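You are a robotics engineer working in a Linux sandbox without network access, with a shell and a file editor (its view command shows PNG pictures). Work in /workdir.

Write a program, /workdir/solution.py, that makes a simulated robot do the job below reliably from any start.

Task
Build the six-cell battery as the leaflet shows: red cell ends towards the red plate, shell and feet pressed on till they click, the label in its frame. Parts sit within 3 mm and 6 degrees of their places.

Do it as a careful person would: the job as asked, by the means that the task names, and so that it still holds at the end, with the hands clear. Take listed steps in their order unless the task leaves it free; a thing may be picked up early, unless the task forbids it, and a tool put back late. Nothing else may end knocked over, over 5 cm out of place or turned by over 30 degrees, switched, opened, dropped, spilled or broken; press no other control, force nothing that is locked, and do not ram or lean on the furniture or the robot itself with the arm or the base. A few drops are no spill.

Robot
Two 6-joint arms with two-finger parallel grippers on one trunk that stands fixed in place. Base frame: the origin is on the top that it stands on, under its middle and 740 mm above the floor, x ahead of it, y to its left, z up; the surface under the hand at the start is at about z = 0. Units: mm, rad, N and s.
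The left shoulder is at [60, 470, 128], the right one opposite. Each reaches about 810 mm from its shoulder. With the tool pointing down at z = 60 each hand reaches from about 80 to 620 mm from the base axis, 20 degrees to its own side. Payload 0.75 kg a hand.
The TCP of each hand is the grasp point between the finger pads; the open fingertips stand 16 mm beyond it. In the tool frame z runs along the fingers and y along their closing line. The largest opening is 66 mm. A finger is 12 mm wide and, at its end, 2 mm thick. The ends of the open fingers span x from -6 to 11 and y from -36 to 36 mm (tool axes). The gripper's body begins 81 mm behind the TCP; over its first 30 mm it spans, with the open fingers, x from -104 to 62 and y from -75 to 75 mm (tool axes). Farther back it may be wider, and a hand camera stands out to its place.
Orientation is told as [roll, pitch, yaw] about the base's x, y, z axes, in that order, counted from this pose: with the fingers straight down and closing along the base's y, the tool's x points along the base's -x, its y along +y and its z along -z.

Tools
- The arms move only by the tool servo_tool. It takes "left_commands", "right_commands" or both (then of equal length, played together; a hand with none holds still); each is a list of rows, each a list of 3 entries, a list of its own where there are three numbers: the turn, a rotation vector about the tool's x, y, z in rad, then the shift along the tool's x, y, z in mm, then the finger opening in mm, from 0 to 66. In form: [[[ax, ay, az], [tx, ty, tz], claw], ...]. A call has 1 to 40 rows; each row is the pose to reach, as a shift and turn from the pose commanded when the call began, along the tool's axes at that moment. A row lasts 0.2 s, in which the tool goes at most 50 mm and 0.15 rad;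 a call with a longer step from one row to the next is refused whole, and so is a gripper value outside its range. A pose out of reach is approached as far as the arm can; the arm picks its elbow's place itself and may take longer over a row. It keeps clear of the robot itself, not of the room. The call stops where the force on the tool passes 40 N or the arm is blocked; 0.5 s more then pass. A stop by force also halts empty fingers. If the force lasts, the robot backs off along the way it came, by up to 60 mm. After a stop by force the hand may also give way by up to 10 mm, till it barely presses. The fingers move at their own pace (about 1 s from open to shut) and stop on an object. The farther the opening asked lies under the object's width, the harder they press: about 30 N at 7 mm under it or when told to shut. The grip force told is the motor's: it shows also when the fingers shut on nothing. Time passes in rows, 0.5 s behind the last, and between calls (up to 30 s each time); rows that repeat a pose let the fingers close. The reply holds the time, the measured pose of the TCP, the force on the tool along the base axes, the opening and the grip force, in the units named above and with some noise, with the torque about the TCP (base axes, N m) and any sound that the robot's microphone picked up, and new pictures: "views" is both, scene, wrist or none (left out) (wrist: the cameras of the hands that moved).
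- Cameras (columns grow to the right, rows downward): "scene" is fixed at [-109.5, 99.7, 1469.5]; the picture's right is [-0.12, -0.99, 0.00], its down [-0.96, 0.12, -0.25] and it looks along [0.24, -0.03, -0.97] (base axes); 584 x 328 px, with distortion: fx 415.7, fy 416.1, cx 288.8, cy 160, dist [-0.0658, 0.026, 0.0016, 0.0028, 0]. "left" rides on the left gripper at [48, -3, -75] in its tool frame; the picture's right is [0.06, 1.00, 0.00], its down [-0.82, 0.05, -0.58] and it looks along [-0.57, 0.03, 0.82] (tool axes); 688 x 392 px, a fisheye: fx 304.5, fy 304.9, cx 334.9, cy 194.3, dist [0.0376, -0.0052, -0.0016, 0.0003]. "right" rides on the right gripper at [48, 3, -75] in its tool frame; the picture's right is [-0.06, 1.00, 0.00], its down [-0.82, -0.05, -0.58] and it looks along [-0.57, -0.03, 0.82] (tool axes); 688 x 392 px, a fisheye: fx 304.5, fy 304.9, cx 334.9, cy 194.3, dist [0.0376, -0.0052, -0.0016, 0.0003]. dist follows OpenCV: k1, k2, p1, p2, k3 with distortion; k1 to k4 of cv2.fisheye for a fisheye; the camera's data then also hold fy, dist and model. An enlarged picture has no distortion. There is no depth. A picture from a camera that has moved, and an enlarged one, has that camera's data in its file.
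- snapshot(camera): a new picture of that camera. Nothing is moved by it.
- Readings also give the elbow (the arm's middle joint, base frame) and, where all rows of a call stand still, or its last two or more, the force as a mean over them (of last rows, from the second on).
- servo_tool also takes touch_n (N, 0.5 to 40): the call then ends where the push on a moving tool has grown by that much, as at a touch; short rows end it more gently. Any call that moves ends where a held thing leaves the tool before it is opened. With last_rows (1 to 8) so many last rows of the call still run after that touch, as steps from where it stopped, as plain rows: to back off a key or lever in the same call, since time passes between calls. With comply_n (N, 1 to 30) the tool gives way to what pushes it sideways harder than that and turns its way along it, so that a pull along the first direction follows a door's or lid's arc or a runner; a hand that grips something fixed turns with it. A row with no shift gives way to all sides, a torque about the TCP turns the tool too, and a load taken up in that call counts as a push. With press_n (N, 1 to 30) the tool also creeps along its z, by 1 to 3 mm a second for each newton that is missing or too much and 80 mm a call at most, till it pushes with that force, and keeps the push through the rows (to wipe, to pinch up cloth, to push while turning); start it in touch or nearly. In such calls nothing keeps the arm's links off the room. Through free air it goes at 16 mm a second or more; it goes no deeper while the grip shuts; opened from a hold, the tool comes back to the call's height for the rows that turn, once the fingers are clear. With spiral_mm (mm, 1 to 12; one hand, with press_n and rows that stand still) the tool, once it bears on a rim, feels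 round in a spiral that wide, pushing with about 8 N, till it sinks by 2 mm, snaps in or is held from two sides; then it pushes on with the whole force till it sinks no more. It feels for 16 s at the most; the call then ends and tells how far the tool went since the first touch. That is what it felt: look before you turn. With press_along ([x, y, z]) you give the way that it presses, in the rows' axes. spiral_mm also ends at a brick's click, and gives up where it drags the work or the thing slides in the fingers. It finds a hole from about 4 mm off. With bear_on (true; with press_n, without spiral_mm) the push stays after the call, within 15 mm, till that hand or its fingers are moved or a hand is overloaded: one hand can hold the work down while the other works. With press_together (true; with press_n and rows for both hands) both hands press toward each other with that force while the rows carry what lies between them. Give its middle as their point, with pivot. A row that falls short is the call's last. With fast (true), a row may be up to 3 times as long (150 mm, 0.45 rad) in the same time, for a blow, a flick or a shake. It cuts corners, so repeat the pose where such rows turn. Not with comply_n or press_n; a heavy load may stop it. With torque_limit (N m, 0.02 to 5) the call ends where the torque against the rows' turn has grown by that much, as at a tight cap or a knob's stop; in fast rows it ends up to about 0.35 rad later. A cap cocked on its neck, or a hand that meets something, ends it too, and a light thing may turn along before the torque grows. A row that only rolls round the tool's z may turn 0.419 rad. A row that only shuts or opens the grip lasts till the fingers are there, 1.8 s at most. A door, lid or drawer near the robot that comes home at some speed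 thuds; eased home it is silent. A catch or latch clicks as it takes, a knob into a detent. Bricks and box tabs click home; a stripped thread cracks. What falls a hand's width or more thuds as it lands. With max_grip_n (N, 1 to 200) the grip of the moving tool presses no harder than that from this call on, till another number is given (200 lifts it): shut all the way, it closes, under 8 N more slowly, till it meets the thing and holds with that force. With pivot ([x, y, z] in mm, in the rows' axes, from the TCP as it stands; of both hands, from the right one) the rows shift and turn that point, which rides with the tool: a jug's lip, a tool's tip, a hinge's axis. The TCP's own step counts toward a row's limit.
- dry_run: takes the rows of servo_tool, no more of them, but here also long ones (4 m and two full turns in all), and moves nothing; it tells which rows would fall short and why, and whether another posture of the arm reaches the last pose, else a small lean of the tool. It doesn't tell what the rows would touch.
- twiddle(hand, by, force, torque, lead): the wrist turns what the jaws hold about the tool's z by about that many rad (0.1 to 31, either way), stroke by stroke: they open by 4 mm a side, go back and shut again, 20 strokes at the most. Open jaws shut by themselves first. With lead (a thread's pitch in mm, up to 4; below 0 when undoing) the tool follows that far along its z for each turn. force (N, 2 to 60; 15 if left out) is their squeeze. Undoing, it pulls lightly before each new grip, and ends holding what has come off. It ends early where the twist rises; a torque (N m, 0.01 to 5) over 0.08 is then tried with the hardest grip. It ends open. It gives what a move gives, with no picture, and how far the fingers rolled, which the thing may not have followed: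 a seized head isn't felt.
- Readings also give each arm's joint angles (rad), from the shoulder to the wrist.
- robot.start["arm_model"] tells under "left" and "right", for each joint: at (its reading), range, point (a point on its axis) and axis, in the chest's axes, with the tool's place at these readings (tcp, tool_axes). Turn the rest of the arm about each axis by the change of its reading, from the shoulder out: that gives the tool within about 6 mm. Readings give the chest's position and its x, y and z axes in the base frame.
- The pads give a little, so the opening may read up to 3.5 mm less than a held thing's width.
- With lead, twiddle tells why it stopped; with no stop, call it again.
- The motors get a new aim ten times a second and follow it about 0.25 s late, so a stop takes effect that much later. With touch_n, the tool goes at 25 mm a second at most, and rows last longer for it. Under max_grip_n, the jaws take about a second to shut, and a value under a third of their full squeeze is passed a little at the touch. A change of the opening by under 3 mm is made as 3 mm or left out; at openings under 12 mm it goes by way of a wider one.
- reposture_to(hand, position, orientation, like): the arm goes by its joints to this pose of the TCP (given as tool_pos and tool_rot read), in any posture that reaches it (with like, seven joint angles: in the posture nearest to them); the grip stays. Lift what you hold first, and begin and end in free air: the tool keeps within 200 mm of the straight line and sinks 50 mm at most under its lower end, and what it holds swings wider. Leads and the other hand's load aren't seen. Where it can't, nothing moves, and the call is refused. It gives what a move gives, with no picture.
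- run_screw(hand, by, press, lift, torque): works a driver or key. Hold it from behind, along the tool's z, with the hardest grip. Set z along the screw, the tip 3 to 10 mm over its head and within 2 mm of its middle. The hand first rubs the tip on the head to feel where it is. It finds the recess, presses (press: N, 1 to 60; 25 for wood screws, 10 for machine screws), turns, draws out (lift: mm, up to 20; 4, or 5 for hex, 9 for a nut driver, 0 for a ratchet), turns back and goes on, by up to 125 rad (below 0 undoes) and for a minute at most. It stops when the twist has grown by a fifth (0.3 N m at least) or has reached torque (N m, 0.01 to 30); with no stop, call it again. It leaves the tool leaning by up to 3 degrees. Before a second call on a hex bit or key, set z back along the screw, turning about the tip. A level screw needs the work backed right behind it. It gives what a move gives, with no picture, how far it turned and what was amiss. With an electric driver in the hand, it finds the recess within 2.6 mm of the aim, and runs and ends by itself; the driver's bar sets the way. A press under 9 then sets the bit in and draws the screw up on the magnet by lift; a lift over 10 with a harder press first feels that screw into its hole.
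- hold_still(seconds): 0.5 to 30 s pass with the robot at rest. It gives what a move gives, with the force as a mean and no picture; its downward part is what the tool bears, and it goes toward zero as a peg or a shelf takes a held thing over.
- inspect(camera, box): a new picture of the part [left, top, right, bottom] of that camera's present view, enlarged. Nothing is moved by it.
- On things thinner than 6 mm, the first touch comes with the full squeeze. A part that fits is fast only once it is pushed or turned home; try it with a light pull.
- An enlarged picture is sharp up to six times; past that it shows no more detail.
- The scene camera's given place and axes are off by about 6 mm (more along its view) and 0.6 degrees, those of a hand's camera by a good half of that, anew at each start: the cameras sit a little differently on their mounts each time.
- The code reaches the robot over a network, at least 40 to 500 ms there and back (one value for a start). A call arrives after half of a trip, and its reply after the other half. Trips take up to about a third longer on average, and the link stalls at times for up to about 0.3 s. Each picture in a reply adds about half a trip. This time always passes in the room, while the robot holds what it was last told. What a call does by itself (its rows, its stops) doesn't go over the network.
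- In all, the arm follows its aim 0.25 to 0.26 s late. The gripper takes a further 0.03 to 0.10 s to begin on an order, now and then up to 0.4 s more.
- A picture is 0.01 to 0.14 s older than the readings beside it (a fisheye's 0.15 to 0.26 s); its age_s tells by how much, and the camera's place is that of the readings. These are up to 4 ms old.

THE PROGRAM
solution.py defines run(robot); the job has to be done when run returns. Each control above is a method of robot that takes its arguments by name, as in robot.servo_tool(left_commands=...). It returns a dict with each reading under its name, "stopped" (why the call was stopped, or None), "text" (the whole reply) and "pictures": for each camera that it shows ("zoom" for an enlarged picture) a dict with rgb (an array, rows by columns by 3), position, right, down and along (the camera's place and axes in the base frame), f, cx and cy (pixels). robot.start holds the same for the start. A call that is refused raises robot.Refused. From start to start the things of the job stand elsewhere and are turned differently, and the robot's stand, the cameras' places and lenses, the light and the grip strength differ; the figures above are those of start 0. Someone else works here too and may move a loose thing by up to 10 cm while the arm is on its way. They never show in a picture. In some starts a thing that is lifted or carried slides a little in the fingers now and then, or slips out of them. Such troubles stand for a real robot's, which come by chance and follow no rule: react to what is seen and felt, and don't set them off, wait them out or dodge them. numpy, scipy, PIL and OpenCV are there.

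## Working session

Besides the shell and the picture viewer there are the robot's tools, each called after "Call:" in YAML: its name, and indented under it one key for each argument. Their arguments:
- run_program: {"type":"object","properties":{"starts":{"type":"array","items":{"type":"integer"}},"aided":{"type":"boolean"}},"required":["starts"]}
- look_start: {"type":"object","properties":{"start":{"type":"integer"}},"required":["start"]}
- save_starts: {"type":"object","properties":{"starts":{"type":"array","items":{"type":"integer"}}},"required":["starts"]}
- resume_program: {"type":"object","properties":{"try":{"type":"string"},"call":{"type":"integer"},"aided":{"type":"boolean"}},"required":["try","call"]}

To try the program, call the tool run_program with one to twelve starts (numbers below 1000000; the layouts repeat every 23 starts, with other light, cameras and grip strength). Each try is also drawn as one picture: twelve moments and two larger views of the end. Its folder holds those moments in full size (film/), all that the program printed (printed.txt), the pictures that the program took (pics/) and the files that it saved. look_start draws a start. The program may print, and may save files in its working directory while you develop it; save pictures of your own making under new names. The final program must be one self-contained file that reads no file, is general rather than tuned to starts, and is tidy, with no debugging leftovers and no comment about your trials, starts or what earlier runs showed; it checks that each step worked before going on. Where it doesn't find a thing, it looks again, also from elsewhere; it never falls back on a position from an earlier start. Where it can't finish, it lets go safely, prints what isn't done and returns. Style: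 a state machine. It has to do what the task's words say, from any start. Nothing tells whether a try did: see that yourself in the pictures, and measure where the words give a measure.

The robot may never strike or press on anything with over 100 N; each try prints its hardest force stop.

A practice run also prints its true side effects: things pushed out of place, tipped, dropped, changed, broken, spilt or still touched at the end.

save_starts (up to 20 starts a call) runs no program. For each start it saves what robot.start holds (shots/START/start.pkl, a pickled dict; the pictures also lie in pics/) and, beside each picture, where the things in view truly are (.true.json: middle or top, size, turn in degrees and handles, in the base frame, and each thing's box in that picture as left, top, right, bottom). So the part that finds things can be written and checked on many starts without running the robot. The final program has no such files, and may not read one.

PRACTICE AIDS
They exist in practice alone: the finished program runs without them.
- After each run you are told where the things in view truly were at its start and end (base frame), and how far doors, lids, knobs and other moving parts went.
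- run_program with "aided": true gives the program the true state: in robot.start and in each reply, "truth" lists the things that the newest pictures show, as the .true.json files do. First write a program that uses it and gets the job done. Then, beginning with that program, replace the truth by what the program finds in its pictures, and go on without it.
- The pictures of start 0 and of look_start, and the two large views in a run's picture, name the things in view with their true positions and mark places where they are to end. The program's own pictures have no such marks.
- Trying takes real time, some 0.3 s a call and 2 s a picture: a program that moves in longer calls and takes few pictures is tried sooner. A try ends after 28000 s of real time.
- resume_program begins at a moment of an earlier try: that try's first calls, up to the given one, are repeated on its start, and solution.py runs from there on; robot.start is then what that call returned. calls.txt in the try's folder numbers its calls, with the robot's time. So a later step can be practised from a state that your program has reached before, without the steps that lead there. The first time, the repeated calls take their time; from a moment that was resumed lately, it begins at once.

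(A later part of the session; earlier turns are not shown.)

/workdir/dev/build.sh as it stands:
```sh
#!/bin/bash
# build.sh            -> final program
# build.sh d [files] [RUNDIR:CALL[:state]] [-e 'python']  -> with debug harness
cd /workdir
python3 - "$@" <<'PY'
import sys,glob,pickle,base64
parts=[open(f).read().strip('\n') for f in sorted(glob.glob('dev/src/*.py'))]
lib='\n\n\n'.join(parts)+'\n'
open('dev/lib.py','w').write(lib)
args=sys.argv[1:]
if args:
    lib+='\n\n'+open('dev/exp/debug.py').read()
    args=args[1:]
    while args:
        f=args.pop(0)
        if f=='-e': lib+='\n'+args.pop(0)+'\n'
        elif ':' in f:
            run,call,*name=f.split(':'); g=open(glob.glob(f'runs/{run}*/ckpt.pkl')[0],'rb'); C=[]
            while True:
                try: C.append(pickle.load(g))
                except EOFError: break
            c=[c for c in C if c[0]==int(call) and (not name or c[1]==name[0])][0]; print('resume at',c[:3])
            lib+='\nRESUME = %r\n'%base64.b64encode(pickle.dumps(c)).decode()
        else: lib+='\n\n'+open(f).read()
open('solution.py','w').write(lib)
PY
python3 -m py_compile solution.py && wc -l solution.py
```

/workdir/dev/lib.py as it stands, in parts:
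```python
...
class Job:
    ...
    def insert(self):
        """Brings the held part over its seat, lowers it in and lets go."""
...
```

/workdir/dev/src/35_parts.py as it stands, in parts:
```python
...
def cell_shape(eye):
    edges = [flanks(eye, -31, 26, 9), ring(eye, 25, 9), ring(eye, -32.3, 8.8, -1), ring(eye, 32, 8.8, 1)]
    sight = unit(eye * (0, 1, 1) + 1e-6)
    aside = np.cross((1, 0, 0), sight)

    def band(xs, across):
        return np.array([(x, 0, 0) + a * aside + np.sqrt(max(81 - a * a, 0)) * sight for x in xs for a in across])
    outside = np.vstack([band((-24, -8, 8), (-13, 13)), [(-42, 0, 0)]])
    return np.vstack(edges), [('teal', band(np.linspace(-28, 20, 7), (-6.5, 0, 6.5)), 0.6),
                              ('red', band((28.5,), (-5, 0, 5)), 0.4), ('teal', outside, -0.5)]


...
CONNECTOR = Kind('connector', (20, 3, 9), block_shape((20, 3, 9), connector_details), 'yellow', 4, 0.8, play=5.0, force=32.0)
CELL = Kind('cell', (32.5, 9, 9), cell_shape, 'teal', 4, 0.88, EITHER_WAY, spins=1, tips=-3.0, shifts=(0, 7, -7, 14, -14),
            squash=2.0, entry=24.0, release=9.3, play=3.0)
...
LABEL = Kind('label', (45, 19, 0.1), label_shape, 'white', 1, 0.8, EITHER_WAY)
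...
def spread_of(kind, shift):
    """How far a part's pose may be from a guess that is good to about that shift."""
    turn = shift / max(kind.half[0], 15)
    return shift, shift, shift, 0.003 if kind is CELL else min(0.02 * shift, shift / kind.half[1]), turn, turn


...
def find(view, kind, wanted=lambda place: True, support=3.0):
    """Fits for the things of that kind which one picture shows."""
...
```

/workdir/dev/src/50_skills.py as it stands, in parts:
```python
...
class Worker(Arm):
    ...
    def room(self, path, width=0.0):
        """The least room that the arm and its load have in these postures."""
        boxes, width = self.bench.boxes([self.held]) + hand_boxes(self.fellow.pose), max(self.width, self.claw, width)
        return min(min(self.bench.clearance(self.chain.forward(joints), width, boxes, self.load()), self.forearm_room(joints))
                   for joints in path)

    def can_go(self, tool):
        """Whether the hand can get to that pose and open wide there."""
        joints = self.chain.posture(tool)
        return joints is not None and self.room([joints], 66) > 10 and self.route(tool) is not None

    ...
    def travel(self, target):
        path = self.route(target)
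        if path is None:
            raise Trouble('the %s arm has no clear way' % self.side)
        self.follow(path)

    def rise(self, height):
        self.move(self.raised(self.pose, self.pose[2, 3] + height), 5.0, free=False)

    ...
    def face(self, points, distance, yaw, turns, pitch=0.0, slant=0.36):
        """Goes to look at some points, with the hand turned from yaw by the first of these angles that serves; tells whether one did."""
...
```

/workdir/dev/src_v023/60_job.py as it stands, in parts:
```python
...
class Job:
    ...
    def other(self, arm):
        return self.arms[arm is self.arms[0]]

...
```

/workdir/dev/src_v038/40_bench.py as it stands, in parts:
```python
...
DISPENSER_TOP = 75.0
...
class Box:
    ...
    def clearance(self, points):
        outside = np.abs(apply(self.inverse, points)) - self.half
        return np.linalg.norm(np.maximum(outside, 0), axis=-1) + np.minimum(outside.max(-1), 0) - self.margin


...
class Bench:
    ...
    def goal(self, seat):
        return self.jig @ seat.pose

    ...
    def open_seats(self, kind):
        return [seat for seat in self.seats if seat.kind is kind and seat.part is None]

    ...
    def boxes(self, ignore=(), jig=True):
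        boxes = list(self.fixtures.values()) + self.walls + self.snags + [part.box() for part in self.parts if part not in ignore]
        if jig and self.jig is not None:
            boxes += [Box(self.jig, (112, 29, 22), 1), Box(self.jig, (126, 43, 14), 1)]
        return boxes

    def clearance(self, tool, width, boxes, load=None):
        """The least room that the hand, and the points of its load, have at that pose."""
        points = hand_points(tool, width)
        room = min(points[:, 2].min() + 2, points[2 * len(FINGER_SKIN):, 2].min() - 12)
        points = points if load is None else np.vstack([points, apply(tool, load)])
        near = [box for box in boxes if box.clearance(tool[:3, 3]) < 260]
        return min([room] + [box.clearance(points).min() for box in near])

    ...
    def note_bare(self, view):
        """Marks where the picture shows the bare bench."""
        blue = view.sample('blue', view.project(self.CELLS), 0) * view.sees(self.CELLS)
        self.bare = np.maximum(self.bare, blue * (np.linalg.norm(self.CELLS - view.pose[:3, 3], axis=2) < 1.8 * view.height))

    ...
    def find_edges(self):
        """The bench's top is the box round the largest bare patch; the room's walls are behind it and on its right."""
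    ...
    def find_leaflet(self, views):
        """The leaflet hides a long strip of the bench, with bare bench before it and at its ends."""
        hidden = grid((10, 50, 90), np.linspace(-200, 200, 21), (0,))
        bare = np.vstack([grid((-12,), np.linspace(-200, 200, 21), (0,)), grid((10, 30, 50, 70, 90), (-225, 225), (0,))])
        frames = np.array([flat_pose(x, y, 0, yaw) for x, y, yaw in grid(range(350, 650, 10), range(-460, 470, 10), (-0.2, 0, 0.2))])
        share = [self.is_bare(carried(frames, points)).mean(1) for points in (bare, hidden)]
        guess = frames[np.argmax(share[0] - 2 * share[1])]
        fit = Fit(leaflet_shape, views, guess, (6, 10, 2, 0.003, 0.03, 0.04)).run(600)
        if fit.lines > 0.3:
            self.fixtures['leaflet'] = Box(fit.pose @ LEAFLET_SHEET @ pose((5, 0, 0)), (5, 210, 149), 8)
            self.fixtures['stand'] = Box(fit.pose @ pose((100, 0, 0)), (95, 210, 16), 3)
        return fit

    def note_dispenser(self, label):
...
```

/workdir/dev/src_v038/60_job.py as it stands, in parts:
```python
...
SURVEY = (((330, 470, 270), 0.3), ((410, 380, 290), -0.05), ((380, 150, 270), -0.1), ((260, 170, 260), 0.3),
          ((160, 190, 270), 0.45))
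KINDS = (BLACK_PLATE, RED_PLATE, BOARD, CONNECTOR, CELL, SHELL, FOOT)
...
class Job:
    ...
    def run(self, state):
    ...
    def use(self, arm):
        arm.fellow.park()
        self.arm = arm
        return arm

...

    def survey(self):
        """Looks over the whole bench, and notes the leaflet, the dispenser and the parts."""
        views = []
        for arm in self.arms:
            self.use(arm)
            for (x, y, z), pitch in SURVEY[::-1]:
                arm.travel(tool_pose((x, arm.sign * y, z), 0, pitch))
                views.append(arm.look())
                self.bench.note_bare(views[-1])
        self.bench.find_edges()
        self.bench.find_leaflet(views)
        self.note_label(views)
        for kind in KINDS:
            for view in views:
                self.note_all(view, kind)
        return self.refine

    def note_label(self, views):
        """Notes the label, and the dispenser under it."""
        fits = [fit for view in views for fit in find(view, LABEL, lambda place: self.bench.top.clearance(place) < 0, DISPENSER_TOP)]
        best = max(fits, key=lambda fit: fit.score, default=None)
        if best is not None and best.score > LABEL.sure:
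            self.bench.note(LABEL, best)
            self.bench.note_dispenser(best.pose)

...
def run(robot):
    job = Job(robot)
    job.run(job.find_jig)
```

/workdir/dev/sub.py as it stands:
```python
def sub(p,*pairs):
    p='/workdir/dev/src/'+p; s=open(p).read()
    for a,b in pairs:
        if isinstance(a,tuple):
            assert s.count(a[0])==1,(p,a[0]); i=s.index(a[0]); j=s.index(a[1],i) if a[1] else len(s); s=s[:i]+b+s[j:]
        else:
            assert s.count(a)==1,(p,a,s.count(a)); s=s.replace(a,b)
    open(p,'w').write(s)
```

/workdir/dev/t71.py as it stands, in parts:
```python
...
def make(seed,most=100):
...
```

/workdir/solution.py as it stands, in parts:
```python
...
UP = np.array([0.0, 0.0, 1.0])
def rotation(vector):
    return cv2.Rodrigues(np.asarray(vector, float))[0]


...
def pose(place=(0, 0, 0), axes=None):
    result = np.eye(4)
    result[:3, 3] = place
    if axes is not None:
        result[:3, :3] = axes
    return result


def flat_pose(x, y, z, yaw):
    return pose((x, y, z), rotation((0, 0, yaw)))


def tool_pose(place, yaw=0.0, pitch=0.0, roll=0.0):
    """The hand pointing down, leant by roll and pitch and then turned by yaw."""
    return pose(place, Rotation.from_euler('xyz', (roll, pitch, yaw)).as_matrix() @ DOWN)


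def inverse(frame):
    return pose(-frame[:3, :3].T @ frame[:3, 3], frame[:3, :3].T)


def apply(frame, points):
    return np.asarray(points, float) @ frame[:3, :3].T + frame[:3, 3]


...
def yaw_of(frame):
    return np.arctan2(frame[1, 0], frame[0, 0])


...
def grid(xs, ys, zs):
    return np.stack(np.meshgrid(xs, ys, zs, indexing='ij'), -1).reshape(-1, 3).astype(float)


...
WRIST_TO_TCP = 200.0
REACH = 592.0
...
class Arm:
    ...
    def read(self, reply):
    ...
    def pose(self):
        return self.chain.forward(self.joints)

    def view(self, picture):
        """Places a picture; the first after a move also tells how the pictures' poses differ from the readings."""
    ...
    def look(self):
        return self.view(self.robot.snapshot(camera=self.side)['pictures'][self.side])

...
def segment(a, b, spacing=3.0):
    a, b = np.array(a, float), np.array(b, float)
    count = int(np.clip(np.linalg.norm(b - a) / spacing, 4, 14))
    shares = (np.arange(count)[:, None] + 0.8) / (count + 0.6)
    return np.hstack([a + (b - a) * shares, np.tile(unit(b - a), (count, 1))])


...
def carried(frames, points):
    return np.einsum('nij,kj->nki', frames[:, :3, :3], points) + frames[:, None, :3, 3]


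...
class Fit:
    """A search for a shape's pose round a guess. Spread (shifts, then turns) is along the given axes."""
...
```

```bash
cd /workdir; python - <<'EOF'
import sys; sys.path.insert(0,'/workdir/dev')
from sub import sub
sub('35_parts.py',('''    return np.vstack(edges), [('teal', band(np.linspace(-28, 20, 7), (-6.5, 0, 6.5)), 0.6),
                              ('red', band((28.5,), (-5, 0, 5)), 0.4), ('teal', outside, -0.5)]
''','''    return np.vstack(edges), [('teal', band(np.linspace(-21, 14, 6), (-6.5, 0, 6.5)), 0.35),
                              ('teal', band((-29.5, 22.5), (-5, 0, 5)), 0.25),
                              ('red', band((27, 30), (-5, 0, 5)), 0.4), ('teal', outside, -0.5)]
'''),("cell_shape, 'teal', 4, 0.88,","cell_shape, 'teal', 4, 0.86,"))
EOF
cat dev/src/10_geometry.py dev/src/15_pictures.py
```

```text
"""Builds the six-cell battery with two soft arms and their hand cameras."""
import copy
from collections import namedtuple
from itertools import product

import cv2
import numpy as np
from scipy.spatial import ConvexHull
from scipy.spatial.transform import Rotation

# --------------------------------------------------------------------------- geometry
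# Poses are 4 x 4 matrices; lengths are in mm and angles in rad.

DOWN = np.diag([-1.0, 1.0, -1.0])
UP = np.array([0.0, 0.0, 1.0])


def rotation(vector):
    return cv2.Rodrigues(np.asarray(vector, float))[0]


def rotation_vector(matrix):
    return Rotation.from_matrix(matrix).as_rotvec()


def pose(place=(0, 0, 0), axes=None):
    result = np.eye(4)
    result[:3, 3] = place
    if axes is not None:
        result[:3, :3] = axes
    return result


def flat_pose(x, y, z, yaw):
    return pose((x, y, z), rotation((0, 0, yaw)))


def tool_pose(place, yaw=0.0, pitch=0.0, roll=0.0):
    """The hand pointing down, leant by roll and pitch and then turned by yaw."""
    return pose(place, Rotation.from_euler('xyz', (roll, pitch, yaw)).as_matrix() @ DOWN)


def inverse(frame):
    return pose(-frame[:3, :3].T @ frame[:3, 3], frame[:3, :3].T)


def apply(frame, points):
    return np.asarray(points, float) @ frame[:3, :3].T + frame[:3, 3]


def nudge(six):
    """The pose of a shift (first three numbers) and a rotation vector (last three)."""
    return pose(six[:3], rotation(six[3:]))


def shifted(frame, shift):
    return pose(frame[:3, 3] + shift, frame[:3, :3])


def angle_between(frame, other):
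    return np.arccos(np.clip((np.sum(frame[:3, :3] * other[:3, :3]) - 1) / 2, -1, 1))


def yaw_of(frame):
    return np.arctan2(frame[1, 0], frame[0, 0])


def wrap(angle):
    return (angle + np.pi) % (2 * np.pi) - np.pi


def unit(vector):
    vector = np.asarray(vector, float)
    return vector / np.maximum(np.linalg.norm(vector, axis=-1, keepdims=True), 1e-12)


def orthonormal(matrix):
    left, _, right = np.linalg.svd(matrix)
    return left @ right


def ramp(value, width):
    return np.clip(value / width, 0, 1)


def grid(xs, ys, zs):
    return np.stack(np.meshgrid(xs, ys, zs, indexing='ij'), -1).reshape(-1, 3).astype(float)


def least_squares(residuals, start, steps=6, delta=1e-4):
    """Gauss-Newton; residuals(x) gives the robust residuals first and the priors second."""
    x = np.array(start, float)
    for step in range(steps):
        data, prior = residuals(x)
        value = np.r_[data, prior]
        slope = np.array([(np.concatenate(residuals(x + delta * e)) - value) / delta for e in np.eye(len(x))]).T
        width = max(1.0, 30.0 / 3 ** step)
        weight = np.r_[1 / np.sqrt(1 + (data / width) ** 2), np.ones(len(prior))]
        x -= np.linalg.lstsq(slope * weight[:, None], value * weight, rcond=None)[0]
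    return x
# --------------------------------------------------------------------------- pictures

FAINT = 0.015
TIP = np.array([3.0, 0.0, 16.2])
FINGER = np.vstack([grid((-2, 8), (0, 1.5), (16.2,)), grid((-30,), (7.5, 27), (-57,)), grid((29,), (5, 28), (-52,)),
                    grid((-20, 18), (5, 24), (-33,)), grid((-20, 22), (8, 40), (-80,))])
FINGER_FACES = ConvexHull(FINGER).equations


# A pixel's tones: the logarithms of red over green and of blue over green, the brightness, the brightness over
# that of the surroundings, and how much less blue than these it is.
Tones = namedtuple('Tones', 'r b light ratio warmth')


def neutral(t, within=0.15):
    return ramp(within - np.hypot(t.r, t.b), 0.08)


COLOURS = {
    'teal': lambda t: ramp(-t.r - 1.6 * np.maximum(t.b + 0.03, 0) - 0.08, 0.12) * ramp(t.b + 0.15, 0.08),
    'green': lambda t: ramp(-t.r - 0.06, 0.1) * ramp(-t.b - 0.05, 0.1),
    'red': lambda t: ramp(t.r - 0.4, 0.15) * ramp(t.b + 0.4 * t.r + 0.02, 0.1),
    'yellow': lambda t: ramp(-t.b - 1.5 * np.abs(t.r - 0.02) - 0.13, 0.15),
    'blue': lambda t: ramp(-t.r - 0.08, 0.06) * ramp(t.b + 0.35 * t.r + 0.01, 0.04),
    'dark': lambda t: neutral(t, 0.24) * np.maximum(ramp(75 - t.light, 30), ramp(0.72 - t.ratio, 0.2)),
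    'darker': lambda t: neutral(t, 0.24) * ramp(0.78 - t.ratio, 0.2),
    'paler': lambda t: ramp(t.ratio - 1.1, 0.25),
    'grey': lambda t: neutral(t, 0.155) * ramp(t.light - 55, 25) * ramp(190 - t.light, 25),
    'white': lambda t: neutral(t, 0.155) * ramp(t.light - 130, 30),
    'cream': lambda t: (ramp(t.warmth - 0.012, 0.02) * ramp(-t.b - 0.03, 0.03) * ramp(t.b + 0.25, 0.05)
                        * ramp(0.11 - np.abs(t.r - 0.03), 0.04) * ramp(t.light - 45, 25)),
}


def lookup(image, pixels):
    pixels = np.asarray(pixels, np.float32)
    table = pixels.reshape(len(pixels), -1, 2)
    values = cv2.remap(image, table, None, cv2.INTER_LINEAR, borderMode=cv2.BORDER_REPLICATE)
    return values.reshape(pixels.shape[:-1] + image.shape[2:])


def blocked(faces, eye, points):
    """Whether the sight lines from eye to the points pass through a convex body."""
    height, slope = faces[:, :3] @ eye + faces[:, 3], (points - eye) @ faces[:, :3].T
    crossing = -height / np.where(np.abs(slope) < 1e-9, 1e-9, slope)
    enters = np.where(slope < 0, crossing, 0).max(-1)
    return enters < np.where(slope >= 0, crossing, 1).min(-1).clip(max=1)


class View:
    """A hand camera's picture, with its lens and the camera's pose."""

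    def __init__(self, picture):
        self.rgb = np.ascontiguousarray(picture['rgb'])
        self.focal = np.array([picture['f'], picture.get('fy', picture['f'])], float)
        self.centre = np.array([picture['cx'], picture['cy']], float)
        self.fisheye = np.array(picture['dist'], float) if picture.get('model') == 'fisheye' else None
        axes = orthonormal(np.array([picture['right'], picture['down'], picture['along']], float).T)
        self.read = pose(picture['position'], axes)
        self.pose, self.height = self.read, max(self.read[2, 3], 100.0)
        self.tool, self.width, self.cast, self.maps = None, 66.0, np.zeros(2), {}

    def _bend(self, angle):
        k, square = self.fisheye, angle * angle
        return 1 + square * (k[0] + square * (k[1] + square * (k[2] + square * k[3])))

    def project(self, points, camera=None):
        camera = self.pose if camera is None else camera
        local = (np.asarray(points, float) - camera[:3, 3]) @ camera[:3, :3]
        if self.fisheye is None:
            scale = 1 / np.maximum(local[..., 2], 1e-3)
        else:
            radius = np.hypot(local[..., 0], local[..., 1]) + 1e-12
            angle = np.minimum(np.arctan2(radius, local[..., 2]), 1.7)
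            scale = angle * self._bend(angle) / radius
        return local[..., :2] * scale[..., None] * self.focal + self.centre

    def rays(self, pixels):
        flat = (np.asarray(pixels, float) - self.centre) / self.focal
        if self.fisheye is None:
            depth = np.ones(flat.shape[:-1])
        else:
            radius = np.linalg.norm(flat, axis=-1) + 1e-12
            angle = radius
            for _ in range(6):
                angle = radius / self._bend(angle)
            depth = radius / np.tan(angle)
        return unit(np.concatenate([flat, depth[..., None]], -1)) @ self.pose[:3, :3].T

    def on_plane(self, pixels, height):
        """Where the rays through these pixels meet the level plane at that height."""
        rays = self.rays(pixels)
        reach = (height - self.pose[2, 3]) / np.minimum(rays[..., 2], -1e-3)
        return self.pose[:3, 3] + rays * reach[..., None]

    def pixel_size(self, point):
        return np.linalg.norm(point - self.pose[:3, 3]) / self.focal[0]

    def sees(self, points):
        """Which points are in the picture and not behind a finger."""
        pixels = self.project(points)
        inside = ((pixels > 3) & (pixels < np.array(self.rgb.shape[1::-1]) - 4)).all(-1)
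        inside &= unit(points - self.pose[:3, 3]) @ self.pose[:3, 2] > 0.5
        if self.tool is not None:
            to_tool = inverse(self.tool)
            for side in (1, -1):
                mirror = np.array([1, side, 1])
                shift = np.array([0, self.width / 2, 0])
                inside &= ~blocked(FINGER_FACES, apply(to_tool, self.pose[:3, 3]) * mirror - shift,
                                   apply(to_tool, points) * mirror - shift)
        return inside

    def in_hand(self):
        """The same picture, placed in the tool's frame."""
        other = copy.copy(self)
        other.pose, other.tool = inverse(self.tool) @ self.pose, np.eye(4)
        return other

    def smooth(self):
        if 'smooth' not in self.maps:
            self.maps['smooth'] = cv2.GaussianBlur(self.rgb.astype(np.float32), (0, 0), 0.6 if self.fisheye is not None else 1.1)
        return self.maps['smooth']

    def colour(self, name):
        """How well each pixel matches a colour, from 0 to 1."""
        if name not in self.maps:
            self.maps[name] = COLOURS[name](self.tones()).astype(np.float32)
        return self.maps[name]

    def surroundings(self, image):
        """The median of a map of 0 to 255 over some 40 mm round each pixel."""
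        scale = min(self.height / self.focal[0] / 2, 1.0)
        small = cv2.resize(image, None, fx=scale, fy=scale, interpolation=cv2.INTER_AREA)
        return cv2.resize(cv2.medianBlur(np.clip(small + 0.5, 0, 255).astype(np.uint8), 21).astype(np.float32), image.shape[::-1])

    def tones(self):
        if 'tones' not in self.maps:
            logs, light = np.log(self.smooth() + 8), self.smooth().mean(2)
            red, blue = logs[..., 0] - logs[..., 1] - self.cast[0], logs[..., 2] - logs[..., 1] - self.cast[1]
            self.maps['tones'] = Tones(red, blue, light, (light + 10) / (self.surroundings(light) + 10),
                                       (self.surroundings(128 + 400 * blue) - 128) / 400 - blue)
        return self.maps['tones']

    def edges(self):
        """Thin edges, as their strength times the cosine and the sine of twice their direction."""
        if 'edges' not in self.maps:
            image = self.smooth()
            level = 8 * (cv2.blur(image, (5, 5)).mean(2, keepdims=True) + 30)
            dx, dy = cv2.Sobel(image, cv2.CV_32F, 1, 0) / level, cv2.Sobel(image, cv2.CV_32F, 0, 1) / level
            double = np.dstack([(dx * dx - dy * dy).mean(2), (2 * dx * dy).mean(2)])
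            power, angle = np.linalg.norm(double, axis=2), np.arctan2(double[..., 1], double[..., 0]) / 2
            rows, columns = np.indices(power.shape, np.float32)
            crest = np.ones(power.shape, bool)
            for way in (1, -1):
                crest &= power >= cv2.remap(power, columns + way * np.cos(angle), rows + way * np.sin(angle), cv2.INTER_LINEAR)
            self.maps['edges'] = double * (crest / (power + FAINT ** 2))[..., None]
        return self.maps['edges']

    def sample(self, name, pixels, level):
        """A colour's or the edges' map at these pixels, blurred over about 2 ** level pixels."""
        if (name, 0) not in self.maps:
            self.maps[name, 0] = cv2.GaussianBlur(self.edges() if name == 'edges' else self.colour(name), (0, 0), 0.8)
        for k in range(1, level + 1):
            if (name, k) not in self.maps:
                self.maps[name, k] = cv2.pyrDown(self.maps[name, k - 1]) * (1.7 if name == 'edges' else 1)
        return lookup(self.maps[name, level], pixels / 2 ** level)
```

```bash
cd /workdir; cat dev/src/30_jig.py dev/src/55_label.py
```

```text
# --------------------------------------------------------------------------- the jig, and calibration on it
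# Jig frame: x along the shell towards the red plate, y towards the board's slot, z up from the bench.

FLOOR = 10.0
BAYS = (-70.0, 0.0, 70.0)
LANES = (-15.0, 7.0)
MARKS = np.array([(bay + end, lane, FLOOR) for end in (22, -22) for bay in BAYS for lane in LANES])
IS_PLUS = np.arange(12) < 6


def mark_blobs(view):
    """Middles of the small red and white spots on a dull ground: rows of (is red, column, row)."""
    image = cv2.GaussianBlur(view.rgb.astype(np.float32), (0, 0), 0.7)
    red = image[..., 0] - (image[..., 1] + image[..., 2]) / 2
    light = image.mean(2)
    ground = cv2.medianBlur(light.astype(np.uint8), 21)
    red = red - cv2.medianBlur(np.clip(red + 128, 0, 255).astype(np.uint8), 21) + 128
    found = []
    for is_red, signal, level in ((1, red, 0.3 * ground + 8), (0, light - ground, 0.4 * ground + 12)):
        count, labels, boxes, _ = cv2.connectedComponentsWithStats((signal > level).astype(np.uint8))
        for i in range(1, count):
            x, y, w, h, area = boxes[i]
            if not 6 < area < 600 or min(x, y, light.shape[1] - x - w, light.shape[0] - y - h) < 4:
                continue
            window = np.s_[y - 4:y + h + 4, x - 4:x + w + 4]
            spot = cv2.dilate((labels[window] == i).astype(np.uint8), np.ones((3, 3)))
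            ring = cv2.dilate(spot, np.ones((5, 5))) > spot
            if light[window][ring].std() > 0.2 * light[window][ring].mean() + 3:
                continue
            weight = np.clip(signal[window] - np.median(signal[window][ring]), 0, None) * spot
            moments = cv2.moments(weight.astype(np.float32))
            if moments['m00'] > 0:
                found.append((is_red, x - 4 + moments['m10'] / moments['m00'], y - 4 + moments['m01'] / moments['m00']))
    return np.array(found).reshape(-1, 3)


def match_marks(view, blobs, jig, within):
    """Pairs of (mark numbers, pixels) for the spots that lie where that jig pose puts the marks."""
    if not len(blobs):
        return np.zeros(0, int), np.zeros((0, 2))
    spots = apply(inverse(jig), view.on_plane(blobs[:, 1:], FLOOR))
    distance = np.linalg.norm(spots[:, None] - MARKS, axis=2) + 1000 * (blobs[:, :1] != IS_PLUS)
    numbers = np.flatnonzero(distance.min(0) < within)
    return numbers, blobs[distance.argmin(0)[numbers], 1:]


def search_jig(view, blobs):
    """The jig pose that explains most spots, tried from every two red spots a bay or two apart."""
    spots = view.on_plane(blobs[:, 1:], FLOOR)
    reds = spots[blobs[:, 0] == 1]
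    best, most = None, 6.0
    for a in reds:
        for b in reds:
            length = np.linalg.norm(b - a)
            if not 0.85 < length / (70 * max(1, round(length / 70))) < 1.15 or length > 165:
                continue
            yaw = np.arctan2(b[1] - a[1], b[0] - a[0])
            model = apply(flat_pose(0, 0, 0, yaw), MARKS * length / (70 * max(1, round(length / 70))))
            for mark in model[IS_PLUS]:
                apart = np.linalg.norm((spots[:, None] - (model - mark + a))[..., :2], axis=2)
                apart += 1000 * (blobs[:, :1] != IS_PLUS)
                score = np.exp(-(apart.min(0) / 6) ** 2).sum()
                if score > most:
                    numbers = np.flatnonzero(apart.min(0) < 8)
                    best, most = (flat_pose(*(a - mark)[:2], 0, yaw), numbers, blobs[apart.argmin(0)[numbers], 1:]), score
    return best


def finger_shape(width):
    """The outline of both fingers' ends at that opening."""
    edges = []
    for side in (1, -1):
        front, outer, back = ((x, side * (width / 2 + y), TIP[2]) for x, y in ((8, -0.1), (8, 1.5), (-2, -0.1)))
        edges += [segment(outer, np.add(outer, (5.8, side * 13.8, -30)), 2), segment(front, back, 1.5),
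                  segment(back, np.add(back, (-10.8, side * 3.05, -30)), 2), segment(front, outer)]
    return lambda eye: (np.vstack(edges), [])


class Calibration:
    """Finds the arms' errors and the jig's pose from sightings of the marks and of the fingers."""

    TIPS = TIP + grid((0,), (-20, 20), (0,))
    # An arm's errors: the offsets of its joints, the shift of its base, and the shift and turn of its camera.
    SPREAD = np.r_[0.02, 0.01, 0.015, 0.05, 0.04, 0.04, 4, 4, 2, 2, 2, 2, 0.004, 0.004, 0.004]

    def __init__(self, arms):
        self.arms, self.jig, self.first = arms, None, None
        self.sightings, self.tips, self.tints = ({arm: [] for arm in arms} for _ in range(3))
        self.values, self.misses = np.zeros(3 + len(self.SPREAD) * len(arms)), {}

    def add(self, view):
        """Takes in the marks that a picture shows, and the tint of the grey floor between them."""
        arm, blobs = view.arm, mark_blobs(view)
        if len(self.sightings[arm]) >= 3:
            numbers, pixels = match_marks(view, blobs, self.jig, 5.0)
        else:
            found = search_jig(view, blobs)
            if found is None or (self.jig is not None and np.linalg.norm((found[0] - self.jig)[:3, 3]) > 60):
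                return False
            _, numbers, pixels = found
            self.first = found[0] if self.first is None else self.first
        if len(numbers) < 4:
            return False
        view.maps = {}
        self.sightings[arm].append((view, numbers, pixels))
        self.solve(3)
        floor = apply(self.jig, MARKS[numbers] - np.outer(np.where(IS_PLUS[numbers], 12, -12), (1, 0, 0)))
        logs = np.log(lookup(view.smooth(), view.project(floor, arm.chain.forward(view.joints) @ arm.mount)) + 8)
        self.tints[arm] += list(logs[:, [0, 2]] - logs[:, [1]])
        arm.cast = np.median(self.tints[arm], 0)
        return True

    def add_fingers(self, view):
        seen = view.in_hand()
        seen.tool = None
        fit = Fit(finger_shape(view.width), [seen], np.eye(4), (1.5, 1.5, 1.5, 0.001, 0.001, 0.02), np.eye(3)).run()
        if fit.lines > 0.5:
            self.tips[view.arm].append(apply(inverse(seen.pose) @ fit.pose, self.TIPS))
        return fit.lines > 0.5

    @staticmethod
    def corrected(arm, errors):
        return arm.model.corrected(errors[:6], errors[6:9]), CAMERAS[arm.side] @ nudge(errors[9:])

    def unpack(self, x):
        return self.first @ flat_pose(x[0], x[1], 0, x[2] / 100), x[3:].reshape(len(self.arms), -1) * self.SPREAD

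    def residuals(self, x):
        jig, errors = self.unpack(x)
        marks, misses, priors = apply(jig, MARKS), [], [x[:3] / 50, x[3:]]
        for arm, error in zip(self.arms, errors):
            key, (chain, mount) = (arm, jig.tobytes(), error.tobytes()), self.corrected(arm, error)
            if key not in self.misses:
                self.misses[key] = [view.project(marks[numbers], chain.forward(view.joints) @ mount) - pixels
                                    for view, numbers, pixels in self.sightings[arm]]
            misses += self.misses[key]
            priors += [np.ravel(apply(mount, tips) - self.TIPS) / 0.15 for tips in self.tips[arm]]
        return np.concatenate(misses).ravel() / 0.4, np.concatenate(priors)

    def solve(self, steps=6):
        self.misses = {}
        self.values = least_squares(self.residuals, self.values, steps)
        self.jig, errors = self.unpack(self.values)
        for arm, error in zip(self.arms, errors):
            arm.chain, arm.mount = self.corrected(arm, error)
# --------------------------------------------------------------------------- handling the label
# The label's x runs from the end that overhangs the dispenser to the free end. Pinched at the first, it bends
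# at a crease; the rest of it is the flap. Laying goes by stages: at 0 the flap hangs from the fingers, and
# at 1 it is bent so far that its free end lies flat and sticks.

PINCH = 12.0  # how far the fingers reach over the label's end
CREASE = -22.5
TAKING, LAYING = 0.5, 0.7  # how steeply the fingers point down while taking it and while laying it
HANGING = LAYING + 0.12
DRAW = 0.5  # how far the free end draws back as the flap is bent down
FREE_END = pose((LABEL.half[0], 0, 0))
PEEL = ((0, 0, 8), (-5, 0, 20), (-15, 0, 40), (-30, 0, 70))
WAITING, HIGH = (-50, 0, 35), 170.0  # where the label waits while its frame is found, and the height that it comes in at


def bent(angle):
    """A turn about the crease."""
    return pose((CREASE, 0, 0), rotation((0, angle, 0))) @ pose((-CREASE, 0, 0))


def pinching(flip, skew):
    """The tool's pose in the frame of the label's pinched end."""
    axes = np.array([(0, 0, 1), (flip, 0, 0), (0, flip, 0)])
    return flat_pose(PINCH - LABEL.half[0], 0, 0, skew) @ pose(axes=axes) @ pose(-TIP)


def flap_line(stage):
    """The flap's middle line, in thirds, from the free end up to the crease."""
    slopes = np.maximum(HANGING - stage * (HANGING - LAYING * np.array([0, 1 / 6, 1 / 2])), 0)
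    thirds = (LABEL.half[0] - CREASE) / 3 * np.c_[-np.cos(slopes), np.zeros(3), np.sin(slopes)]
    return np.cumsum(np.vstack([np.zeros(3), thirds]), 0)


def flap_shape(stage):
    """The flap, in the frame of its free end."""
    line, side = flap_line(stage), np.array([0, LABEL.half[1], 0])
    edges = [segment(line[k] + way * side, line[k + 1] + way * side) for k in range(3) for way in (1, -1)]
    margin = np.vstack([(line[:-1] + line[1:]) / 2 + way * 0.92 * side for way in (1, -1)]
                       + [0.1 * line[1] + share * side for share in (-0.7, 0, 0.7)])
    return lambda eye: (np.vstack(edges + [segment(side, -side)] * 2), [('white', margin, 1.0)])


def laying(end, stage, slope=LAYING):
    """The pose of the pinched end, given that of the free end."""
    return end @ pose(flap_line(stage)[-1], rotation((0, slope, 0))) @ pose((-CREASE, 0, 0))


def label_plan(bench, arms, label, seat):
    """The arm, the hold and the way round with which the label is best taken and laid."""
    boxes = [box for box in bench.boxes([label]) if box is not bench.fixtures.get('overhang')]
    plans = [NO_PLAN]
    for arm in arms:
        goal = max((bench.goal(seat) @ spin for spin in LABEL.spins), key=lambda goal: -arm.sign * goal[1, 0])
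        ends = [label.pose @ bent(TAKING)] + [laying(goal @ FREE_END, stage) for stage in (0, 1)]
        upside_down = goal[0, 1] < 0
        for flip, skew in product((1, -1), (0, 0.2, -0.2, 0.4, -0.4)):
            hold = pinching(flip, skew)
            waiting = laying(goal @ FREE_END @ pose(WAITING), 0) @ hold
            passed = (shifted(ends[0] @ hold, label.pose[:3, :3] @ PEEL[-1]), arm.raised(waiting, HIGH), waiting)
            if all(arm.chain.posture(tool, 0.3) is not None for tool in passed):
                cost = sum(arm.cost(end @ hold, 12, boxes) for end in ends) + 15 * abs(skew) + upside_down
                plans.append(Plan(cost + label.wariness(arm, ends[0] @ hold), arm, None, hold, goal))
    return cheapest(plans)


class Laying:
    """One arm holds the label over the shell, and the other watches from the side of the free end."""

    def __init__(self, arm, goal):
        self.arm, self.helper, self.goal = arm, arm.fellow, goal
        self.aim = goal @ FREE_END

    def tool(self, stage, shift=(0, 0, 0)):
        return self.arm.tool_for(laying(self.aim @ pose(shift), stage))

    def picture(self):
        return self.helper.picture_of(LABEL, self.goal @ pose((0, 0, 10)), 20.0)

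    def framed_picture(self):
        """A picture in which the frame is found anew, since the shell has some play in the jig."""
        view = self.picture()
        fit = Fit(frame_shape, [view], self.goal, (1.5, 1.5, 0.5, 0.003, 0.003, 0.008)).run()
        if fit.score > 0.7:
            self.goal = fit.pose
        return view

    def watch(self):
        if not self.helper.face(apply(self.goal, [(10, 0, 20)]), 170, yaw_of(self.goal) + np.pi, (0, 0.3, -0.3, 0.6, -0.6), -0.35):
            raise Trouble('the frame cannot be watched')

    def approach(self):
        """Brings both hands to the shell, and finds the frame as the watching hand sees it."""
        waiting = self.tool(0, WAITING)
        self.arm.travel(self.arm.raised(waiting, HIGH))
        self.arm.move(waiting, 10.0)
        self.watch()
        self.framed_picture()
        self.aim = self.goal @ FREE_END

    def measure_hold(self):
        """Finds how the hanging label lies in the fingers; tells whether it is there."""
        end = self.arm.pose @ self.arm.in_hand @ inverse(laying(np.eye(4), 0))
        views = [self.picture()]
        fit = max((Fit(flap_shape(0), views, end, scale * np.array([4, 2.5, 4, 0.03, 0.07, 0.05])).run() for scale in (1, 3)),
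                  key=lambda fit: fit.score)
        if fit.score > LABEL.sure:
            self.arm.in_hand = inverse(self.arm.pose) @ laying(fit.pose, 0, LAYING + np.arcsin(fit.pose[2, 0]))
        return fit.score > LABEL.sure

    def measure_end(self, stage):
        """How far the free end, which is on the shell, lies off its place: along, across and turned."""
        views = [self.framed_picture()]
        place = self.goal @ FREE_END
        fit = Fit(flap_shape(stage), views, place, (2.5, 2.5, 0.3, 0.01, 0.04, 0.04)).run()
        if fit.score < LABEL.sure - 0.15:
            raise Trouble('the label is not seen on the shell')
        error = inverse(place) @ fit.pose
        return np.array([*error[:2, 3], yaw_of(error)])

    def go_through(self, stages):
        for stage in stages:
            self.arm.move(self.tool(stage), 3.0, free=False)

    def line_up(self, stage=0.7):
        """Sets the free end down and slides it to its place."""
        self.go_through(np.linspace(0, stage, 4))
        for _ in range(4):
            self.arm.settle(self.tool(stage), across=0.4, height=1.0)
            along, across, turn = self.measure_end(stage) - (DRAW, 0, 0)
            held = self.arm.pose @ self.arm.in_hand @ inverse(laying(np.eye(4), stage))
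            self.aim = flat_pose(*held[:2, 3], self.goal[2, 3], yaw_of(held)) @ inverse(flat_pose(along, across, 0, turn))
            if max(abs(along), abs(across), 45 * abs(turn)) < 0.7:
                break

    def roll_down(self):
        """Bends the flap down until it sticks; gives the most that a point of its middle line is off."""
        for stage in (0.8, 0.9, 1.0):
            self.arm.settle(self.tool(stage), across=0.5, height=0.8, turn=0.015, tries=4)
        self.go_through([1.1])
        along, across, turn = self.measure_end(1.1)
        return np.hypot(along, max(abs(across), abs(across - 2 * LABEL.half[0] * turn)))

    def release(self):
        """The watching hand pins the flap down, while the other draws its finger off the glue."""
        self.helper.grip(0)
        self.helper.bear_on(self.goal @ pose((-CREASE, 0, -1.5)), 8.0)
        self.arm.let_go(8.0)
        self.arm.back_off(20, 2.0)
        self.arm.rise(HOVER)
        self.helper.rise(14)
```

```bash
cd /workdir; for f in runs/03[3-9]*/log.txt runs/04*/log.txt; do grep -m1 "    parts" $f | sed -E 's/.*(label [0-9.]+).*(leaflet .*)/\1 \2/' | cut -c1-60; done | sort | uniq -c; dev/build.sh; python - <<'EOF'
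import ast,collections,re
src=open('/workdir/solution.py').read(); T=ast.parse(src)
loads=collections.Counter(); defs=[]
for n in ast.walk(T):
    if isinstance(n,ast.Name): 
        if isinstance(n.ctx,ast.Load): loads[n.id]+=1
        else: defs.append((n.id,n.lineno))
    elif isinstance(n,ast.Attribute):
        if isinstance(n.ctx,ast.Load): loads[n.attr]+=1
        else: defs.append((n.attr,n.lineno))
    elif isinstance(n,(ast.FunctionDef,ast.ClassDef)): defs.append((n.name,n.lineno))
    elif isinstance(n,ast.alias): defs.append((n.asname or n.name,0))
print(sorted({d for d in defs if not loads[d[0]] and not d[0].startswith('_')}))
for f in ast.walk(T):
    if isinstance(f,ast.FunctionDef):
        L={n.id for n in ast.walk(f) if isinstance(n,ast.Name) and isinstance(n.ctx,ast.Load)}
        S={n.id for n in ast.walk(f) if isinstance(n,ast.Name) and isinstance(n.ctx,ast.Store)}|{a.arg for a in f.args.args}
        u=S-L-{'_','self'}
        if u: print(f.name,f.lineno,u)
print(max(map(len,src.split('\n'))),sum(len(l)>130 for l in src.split('\n')))
# functions whose value is never used
R={f.name for f in ast.walk(T) if isinstance(f,ast.FunctionDef) and any(isinstance(n,ast.Return) and n.value is not None for n in ast.walk(f))}
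bare=collections.Counter(n.value.func.attr if isinstance(n.value.func,ast.Attribute) else getattr(n.value.func,'id','') for n in ast.walk(T) if isinstance(n,ast.Expr) and isinstance(n.value,ast.Call))
print([r for r in R if bare[r]==loads[r]])
EOF
```

```text
      2 label 1.02 leaflet True
      2 label 1.03 leaflet True
      1 label 1.04 leaflet True
      1 label 1.10 leaflet True
      1 label 1.12 leaflet True
      1 label 1.19 leaflet True
      1 label 1.20 leaflet True
      2 label 1.21 leaflet True
      1 label 1.22 leaflet True
      4 label 1.23 leaflet True
      2 label 1.24 leaflet True
      7 label 1.25 leaflet True
      4 label 1.26 leaflet True
      3 label 1.27 leaflet True
      2 label 1.29 leaflet True
2261 solution.py
[]
frame_shape 949 {'eye'}
label_shape 961 {'eye'}
leaflet_shape 967 {'eye'}
146 11
['note_all', 'add_fingers', 'find_leaflet']
```

```bash
cd /workdir; awk 'length>130 {print FILENAME": "FNR": "$0}' dev/src/*.py; cat dev/t71.py
```

```text
dev/src/35_parts.py: 43:         edges = [segment((x, side * 0.8, high), (x, side * 2.9, high)) for side in (1, -1) for *ends, _, high in chips for x in ends]
dev/src/35_parts.py: 113:         self.squeeze, self.squash = squeeze, squash  # held properly, with that force, it reads at most this much thinner than it is
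dev/src/40_bench.py: 167:         frames = np.array([flat_pose(x, y, 0, yaw) for x, y, yaw in grid(range(350, 650, 10), range(-460, 470, 10), (-0.2, 0, 0.2))])
dev/src/45_plans.py: 36:         ways += [(pose(axes=rotation((roll, 0, 0))) @ hold, cost + 2.5, serves) for hold, cost, serves in ways for roll in (0.2, -0.2)]
dev/src/45_plans.py: 69:         self.round_seat = bench.boxes([part] + [other for other in bench.parts if other.kind is CELL or not other.seat], jig=False)
dev/src/45_plans.py: 104:         frames = frames[np.linalg.norm(carried(frames @ hold, np.array([[0, 0, -WRIST_TO_TCP]]))[:, 0] - arm.chain.shoulder, axis=1) < REACH - 14]
dev/src/50_skills.py: 71:                 yield self.room(rise[-1:] + across), rise + rise[-1:] * (len(rise) > 1) + across + across[-1:] * (len(fall) > 1) + fall
dev/src/50_skills.py: 125:         """Goes to look at some points, with the hand turned from yaw by the first of these angles that serves; tells whether one did."""
dev/src/55_label.py: 88:         if not self.helper.face(apply(self.goal, [(10, 0, 20)]), 170, yaw_of(self.goal) + np.pi, (0, 0.3, -0.3, 0.6, -0.6), -0.35):
dev/src/60_job.py: 104:         fits = [fit for view in views for fit in find(view, LABEL, lambda place: self.bench.top.clearance(place) < 0, DISPENSER_TOP)]
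dev/src/60_job.py: 120:             fits += [Fit(kind.shape, [view], self.bench.goal(seat), spread_of(kind, 2.0)).run() for seat in self.bench.open_seats(kind)]
# real state machine on a kinematic stand-in: t71.py first last [maxmove]
from t24 import *
import lib, io, contextlib, traceback
class V0:
    def in_hand(s): return s
class Fit0:
    def __init__(s,shape,views,guess,*a): s.pose=guess; s.score=1.2; s.lines=.7; s.colours=1.
    def run(s,*a): return s
lib.Fit=Fit0; lib.locate=lambda v,k,g:Fit0(0,0,g); lib.rating=lambda shape,v,f:0 if shape is LABEL.shape else 1.2
S=dict(worst={},rows=0)
def follow(s,path,free=True):
    for j in path:
        T=s.chain.forward(j); pts=hand_points(T,s.width)
        for n,b in list(s.bench.fixtures.items())+[('wall',w) for w in s.bench.walls]+[('fellow',b) for b in hand_boxes(s.fellow.pose)]:
            c=b.clearance(pts).min()+b.margin*(n not in('trunk','left base','right base'))
            if c<0 and not (n=='overhang' and S['state']=='take_label') and not (n=='fellow' and S['state'] in('hand_over','lay_label')): k=(n,S['state']); S['worst'][k]=min(S['worst'].get(k,0),round(c))
    s.joints=path[-1].copy(); S['rows']+=len(path); s.sounds+='snap'*(S['state']=='click')
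def grip(s,o,*a): s.claw=float(np.clip(o,0,66)); s.width=max(s.claw,0 if s.held is None or s.held.kind is LABEL else thickness(s.held.kind,inverse(s.in_hand)))
Arm.follow=follow; Arm.grip=grip; Arm.push=lambda s,*a:None; Worker.picture_of=lambda s,*a:V0(); Worker.grips=lambda s,*a:True
Arm.zoom_on=lambda s,*a:V0()
def search(J):
    for p in S['all']:
        if p not in J.bench.parts and p.kind is J.seat.kind: J.bench.parts.append(p)
    J.missing=None; S['log'].append('search'); return J.choose
Job.search=search
def attempt(J,step):
    S['state']=step.__name__
    if step.__name__ in('relay','hand_over'): S['n'][step.__name__]=S['n'].get(step.__name__,0)+1
    try: return step()
    except Trouble as t:
        S['log'].append('%s %s@%d,%d: %s <%s'%(step.__name__,J.part.kind.name,*J.part.place[:2],t,'.'.join(f.name for f in traceback.extract_tb(t.__traceback__)[2:-1])))
Job.attempt=attempt
def make(seed,most=100):
    n=seed%23; J=world(n); B=J.bench; R=np.random.default_rng(seed)
    if len(B.loose(FOOT))<2: B.parts.append(Part(FOOT,flat_pose(40,-276,4,0),1.2))
    for a in J.arms:
        a.chain=a.model.corrected(R.normal(size=6)*[.015,.005,.01,.05,.03,.04],R.normal(size=3)*[3,3,1]); a.joints=a.chain.posture(a.parking); a.force=np.zeros(3)
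    for p in B.parts:
        if p.kind in PLATES or p.kind is LABEL or seed<23: continue
        for k in range(30):
            r,a=most*np.sqrt(R.random()),R.random()*7; T=shifted(p.pose,(r*np.cos(a),r*np.sin(a),0)); T[:3,:3]=rotation((0,0,R.random()*7))@T[:3,:3]
            pts=apply(T,grid(np.linspace(-1,1,9),(-1,1),(0,))*p.kind.half)
            d=min(np.linalg.norm((T[:3,3]-a.chain.shoulder)[:2]) for a in J.arms)
            if min(b.clearance(pts).min()+b.margin for b in B.boxes([p]))>18 and 145<d<610 and 25<T[0,3]<590 and np.linalg.norm(T[:2,3])>110 and B.top.clearance(pts).max()<-15: p.pose=T; break
    S.update(worst={},log=[],n={},all=list(B.parts),rows=0); return J
if __name__=='__main__':
  for seed in range(int(sys.argv[1]),int(sys.argv[2])):
    J=make(seed); t=time.time(); o=io.StringIO()
    with contextlib.redirect_stdout(o):
        try: J.run(J.choose)
        except Exception: print('CRASH',traceback.format_exc()[-400:])
    L=S['log']; U=list(dict.fromkeys(L))
    print(seed,'OK' if 'is built' in o.getvalue() else 'FAIL '+o.getvalue()[:300].split('\n')[0],S['n'],S['worst'] or '','%.0fs'%(time.time()-t),*['\n     %dx %s'%(L.count(u),u) for u in U[:5]],flush=True)
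```

```bash
cd /workdir; cp -r dev/src dev/src_v040; cat > /tmp/e2.py <<'EOF'
import sys; sys.path.insert(0,'/workdir/dev')
from sub import sub
sub('30_jig.py',('''            self.tips[view.arm].append(apply(inverse(seen.pose) @ fit.pose, self.TIPS))
        return fit.lines > 0.5
''','''            self.tips[view.arm].append(apply(inverse(seen.pose) @ fit.pose, self.TIPS))
'''))
sub('35_parts.py',
('''        edges = [segment((x, side * 0.8, high), (x, side * 2.9, high)) for side in (1, -1) for *ends, _, high in chips for x in ends]
''','''        edges = [segment((x, side * 0.8, high), (x, side * 2.9, high))
                 for side in (1, -1) for *ends, _, high in chips for x in ends]
'''),
("# held properly, with that force, it reads at most this much thinner than it is","# held well with that force, it reads at most this much too thin"))
sub('40_bench.py',
('''        frames = np.array([flat_pose(x, y, 0, yaw) for x, y, yaw in grid(range(350, 650, 10), range(-460, 470, 10), (-0.2, 0, 0.2))])
''','''        frames = np.array([flat_pose(x, y, 0, yaw) for x, y, yaw in
                           grid(range(350, 650, 10), range(-460, 470, 10), (-0.2, 0, 0.2))])
'''),
('''(95, 210, 16), 3)
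        return fit
''','''(95, 210, 16), 3)
'''))
sub('45_plans.py',
('''        ways += [(pose(axes=rotation((roll, 0, 0))) @ hold, cost + 2.5, serves) for hold, cost, serves in ways for roll in (0.2, -0.2)]
''','''        ways += [(pose(axes=rotation((roll, 0, 0))) @ hold, cost + 2.5, serves)
                 for hold, cost, serves in ways for roll in (0.2, -0.2)]
'''),
('''        self.round_seat = bench.boxes([part] + [other for other in bench.parts if other.kind is CELL or not other.seat], jig=False)
''','''        harmless = [other for other in bench.parts if other.kind is CELL or not other.seat]
        self.round_seat = bench.boxes([part] + harmless, jig=False)
'''),
('''        frames = frames[np.linalg.norm(carried(frames @ hold, np.array([[0, 0, -WRIST_TO_TCP]]))[:, 0] - arm.chain.shoulder, axis=1) < REACH - 14]
''','''        wrists = carried(frames @ hold, -WRIST_TO_TCP * UP[None])[:, 0]
        frames = frames[np.linalg.norm(wrists - arm.chain.shoulder, axis=1) < REACH - 14]
'''))
sub('50_skills.py',
('''                yield self.room(rise[-1:] + across), rise + rise[-1:] * (len(rise) > 1) + across + across[-1:] * (len(fall) > 1) + fall
''','''                path = rise + rise[-1:] * (len(rise) > 1) + across + across[-1:] * (len(fall) > 1) + fall
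                yield self.room(rise[-1:] + across), path
'''),
('"""Goes to look at some points, with the hand turned from yaw by the first of these angles that serves; tells whether one did."""',
 '"""Goes to look at some points, turned from yaw by the first of these angles that serves; tells whether one did."""'))
sub('55_label.py',
('''        if not self.helper.face(apply(self.goal, [(10, 0, 20)]), 170, yaw_of(self.goal) + np.pi, (0, 0.3, -0.3, 0.6, -0.6), -0.35):
''','''        spot = apply(self.goal, [(10, 0, 20)])
        if not self.helper.face(spot, 170, yaw_of(self.goal) + np.pi, (0, 0.3, -0.3, 0.6, -0.6), -0.35):
'''))
sub('60_job.py',
(('    def survey(self):','        for kind in KINDS:'),
'''    def survey(self):
        """Looks over the whole bench, and notes the parts; if the leaflet or the dispenser is missing, from more places."""
        views = []
        for back, turn in ((0, 0.0), (30, 0.5), (30, -0.5)):
            for arm in self.arms:
                self.use(arm)
                for (x, y, z), pitch in SURVEY[::-1]:
                    tool = tool_pose((x - back, arm.sign * y, z), turn, pitch)
                    if not turn or arm.can_go(tool):
                        arm.travel(tool)
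                        views.append(arm.look())
                        self.bench.note_bare(views[-1])
            self.bench.find_edges()
            self.bench.find_leaflet(views)
            self.note_label(views)
            if {'leaflet', 'dispenser'} <= set(self.bench.fixtures):
                break
'''),
('''        fits = [fit for view in views for fit in find(view, LABEL, lambda place: self.bench.top.clearance(place) < 0, DISPENSER_TOP)]
''','''        fits = [fit for view in views
                for fit in find(view, LABEL, lambda place: self.bench.top.clearance(place) < 0, DISPENSER_TOP)]
'''),
('''            fits += [Fit(kind.shape, [view], self.bench.goal(seat), spread_of(kind, 2.0)).run() for seat in self.bench.open_seats(kind)]
''','''            fits += [Fit(kind.shape, [view], self.bench.goal(seat), spread_of(kind, 2.0)).run()
                     for seat in self.bench.open_seats(kind)]
'''))
EOF
python /tmp/e2.py && dev/build.sh && awk 'length>130' solution.py | wc -l; cd dev; cat > t89.py <<'EOF'
from t71 import *
J=make(3); S['state']='survey'
for back,turn in ((30,.5),(30,-.5)):
    for arm in J.arms:
        J.use(arm); ok=[]
        for (x,y,z),pitch in SURVEY[::-1]:
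            T=tool_pose((x-back,arm.sign*y,z),turn,pitch); ok.append(bool(arm.can_go(T)))
            if ok[-1]: arm.travel(T)
        print(turn,arm.side,ok)
print(S['worst'])
EOF
(OMP_NUM_THREADS=1 python t89.py; OMP_NUM_THREADS=1 timeout 400 python t71.py 23 25) & (OMP_NUM_THREADS=1 timeout 400 python t82.py 2 5 0.03 | tail); wait
```

```text
2273 solution.py
0
0.5 left [True, True, True, True, False]
0.5 right [False, False, True, True, False]
-0.5 left [False, False, True, True, False]
-0.5 right [True, True, True, True, False]
{}
23 OK {'relay': 2}  29s
24 OK {'relay': 2}  30s
2 OK 0 {'relay': 1}  32s
3 OK 1 {'relay': 1}  42s
4 OK 1 {'relay': 1}  31s
```

```bash
cd /workdir; dev/build.sh; grep -c "truth\|pickle\|open(" solution.py; md5sum solution.py; cp solution.py dev/solution_v041.py
```

```text
2273 solution.py
0
21051c8ae5d332c7ae512a279f066cfa  solution.py
```

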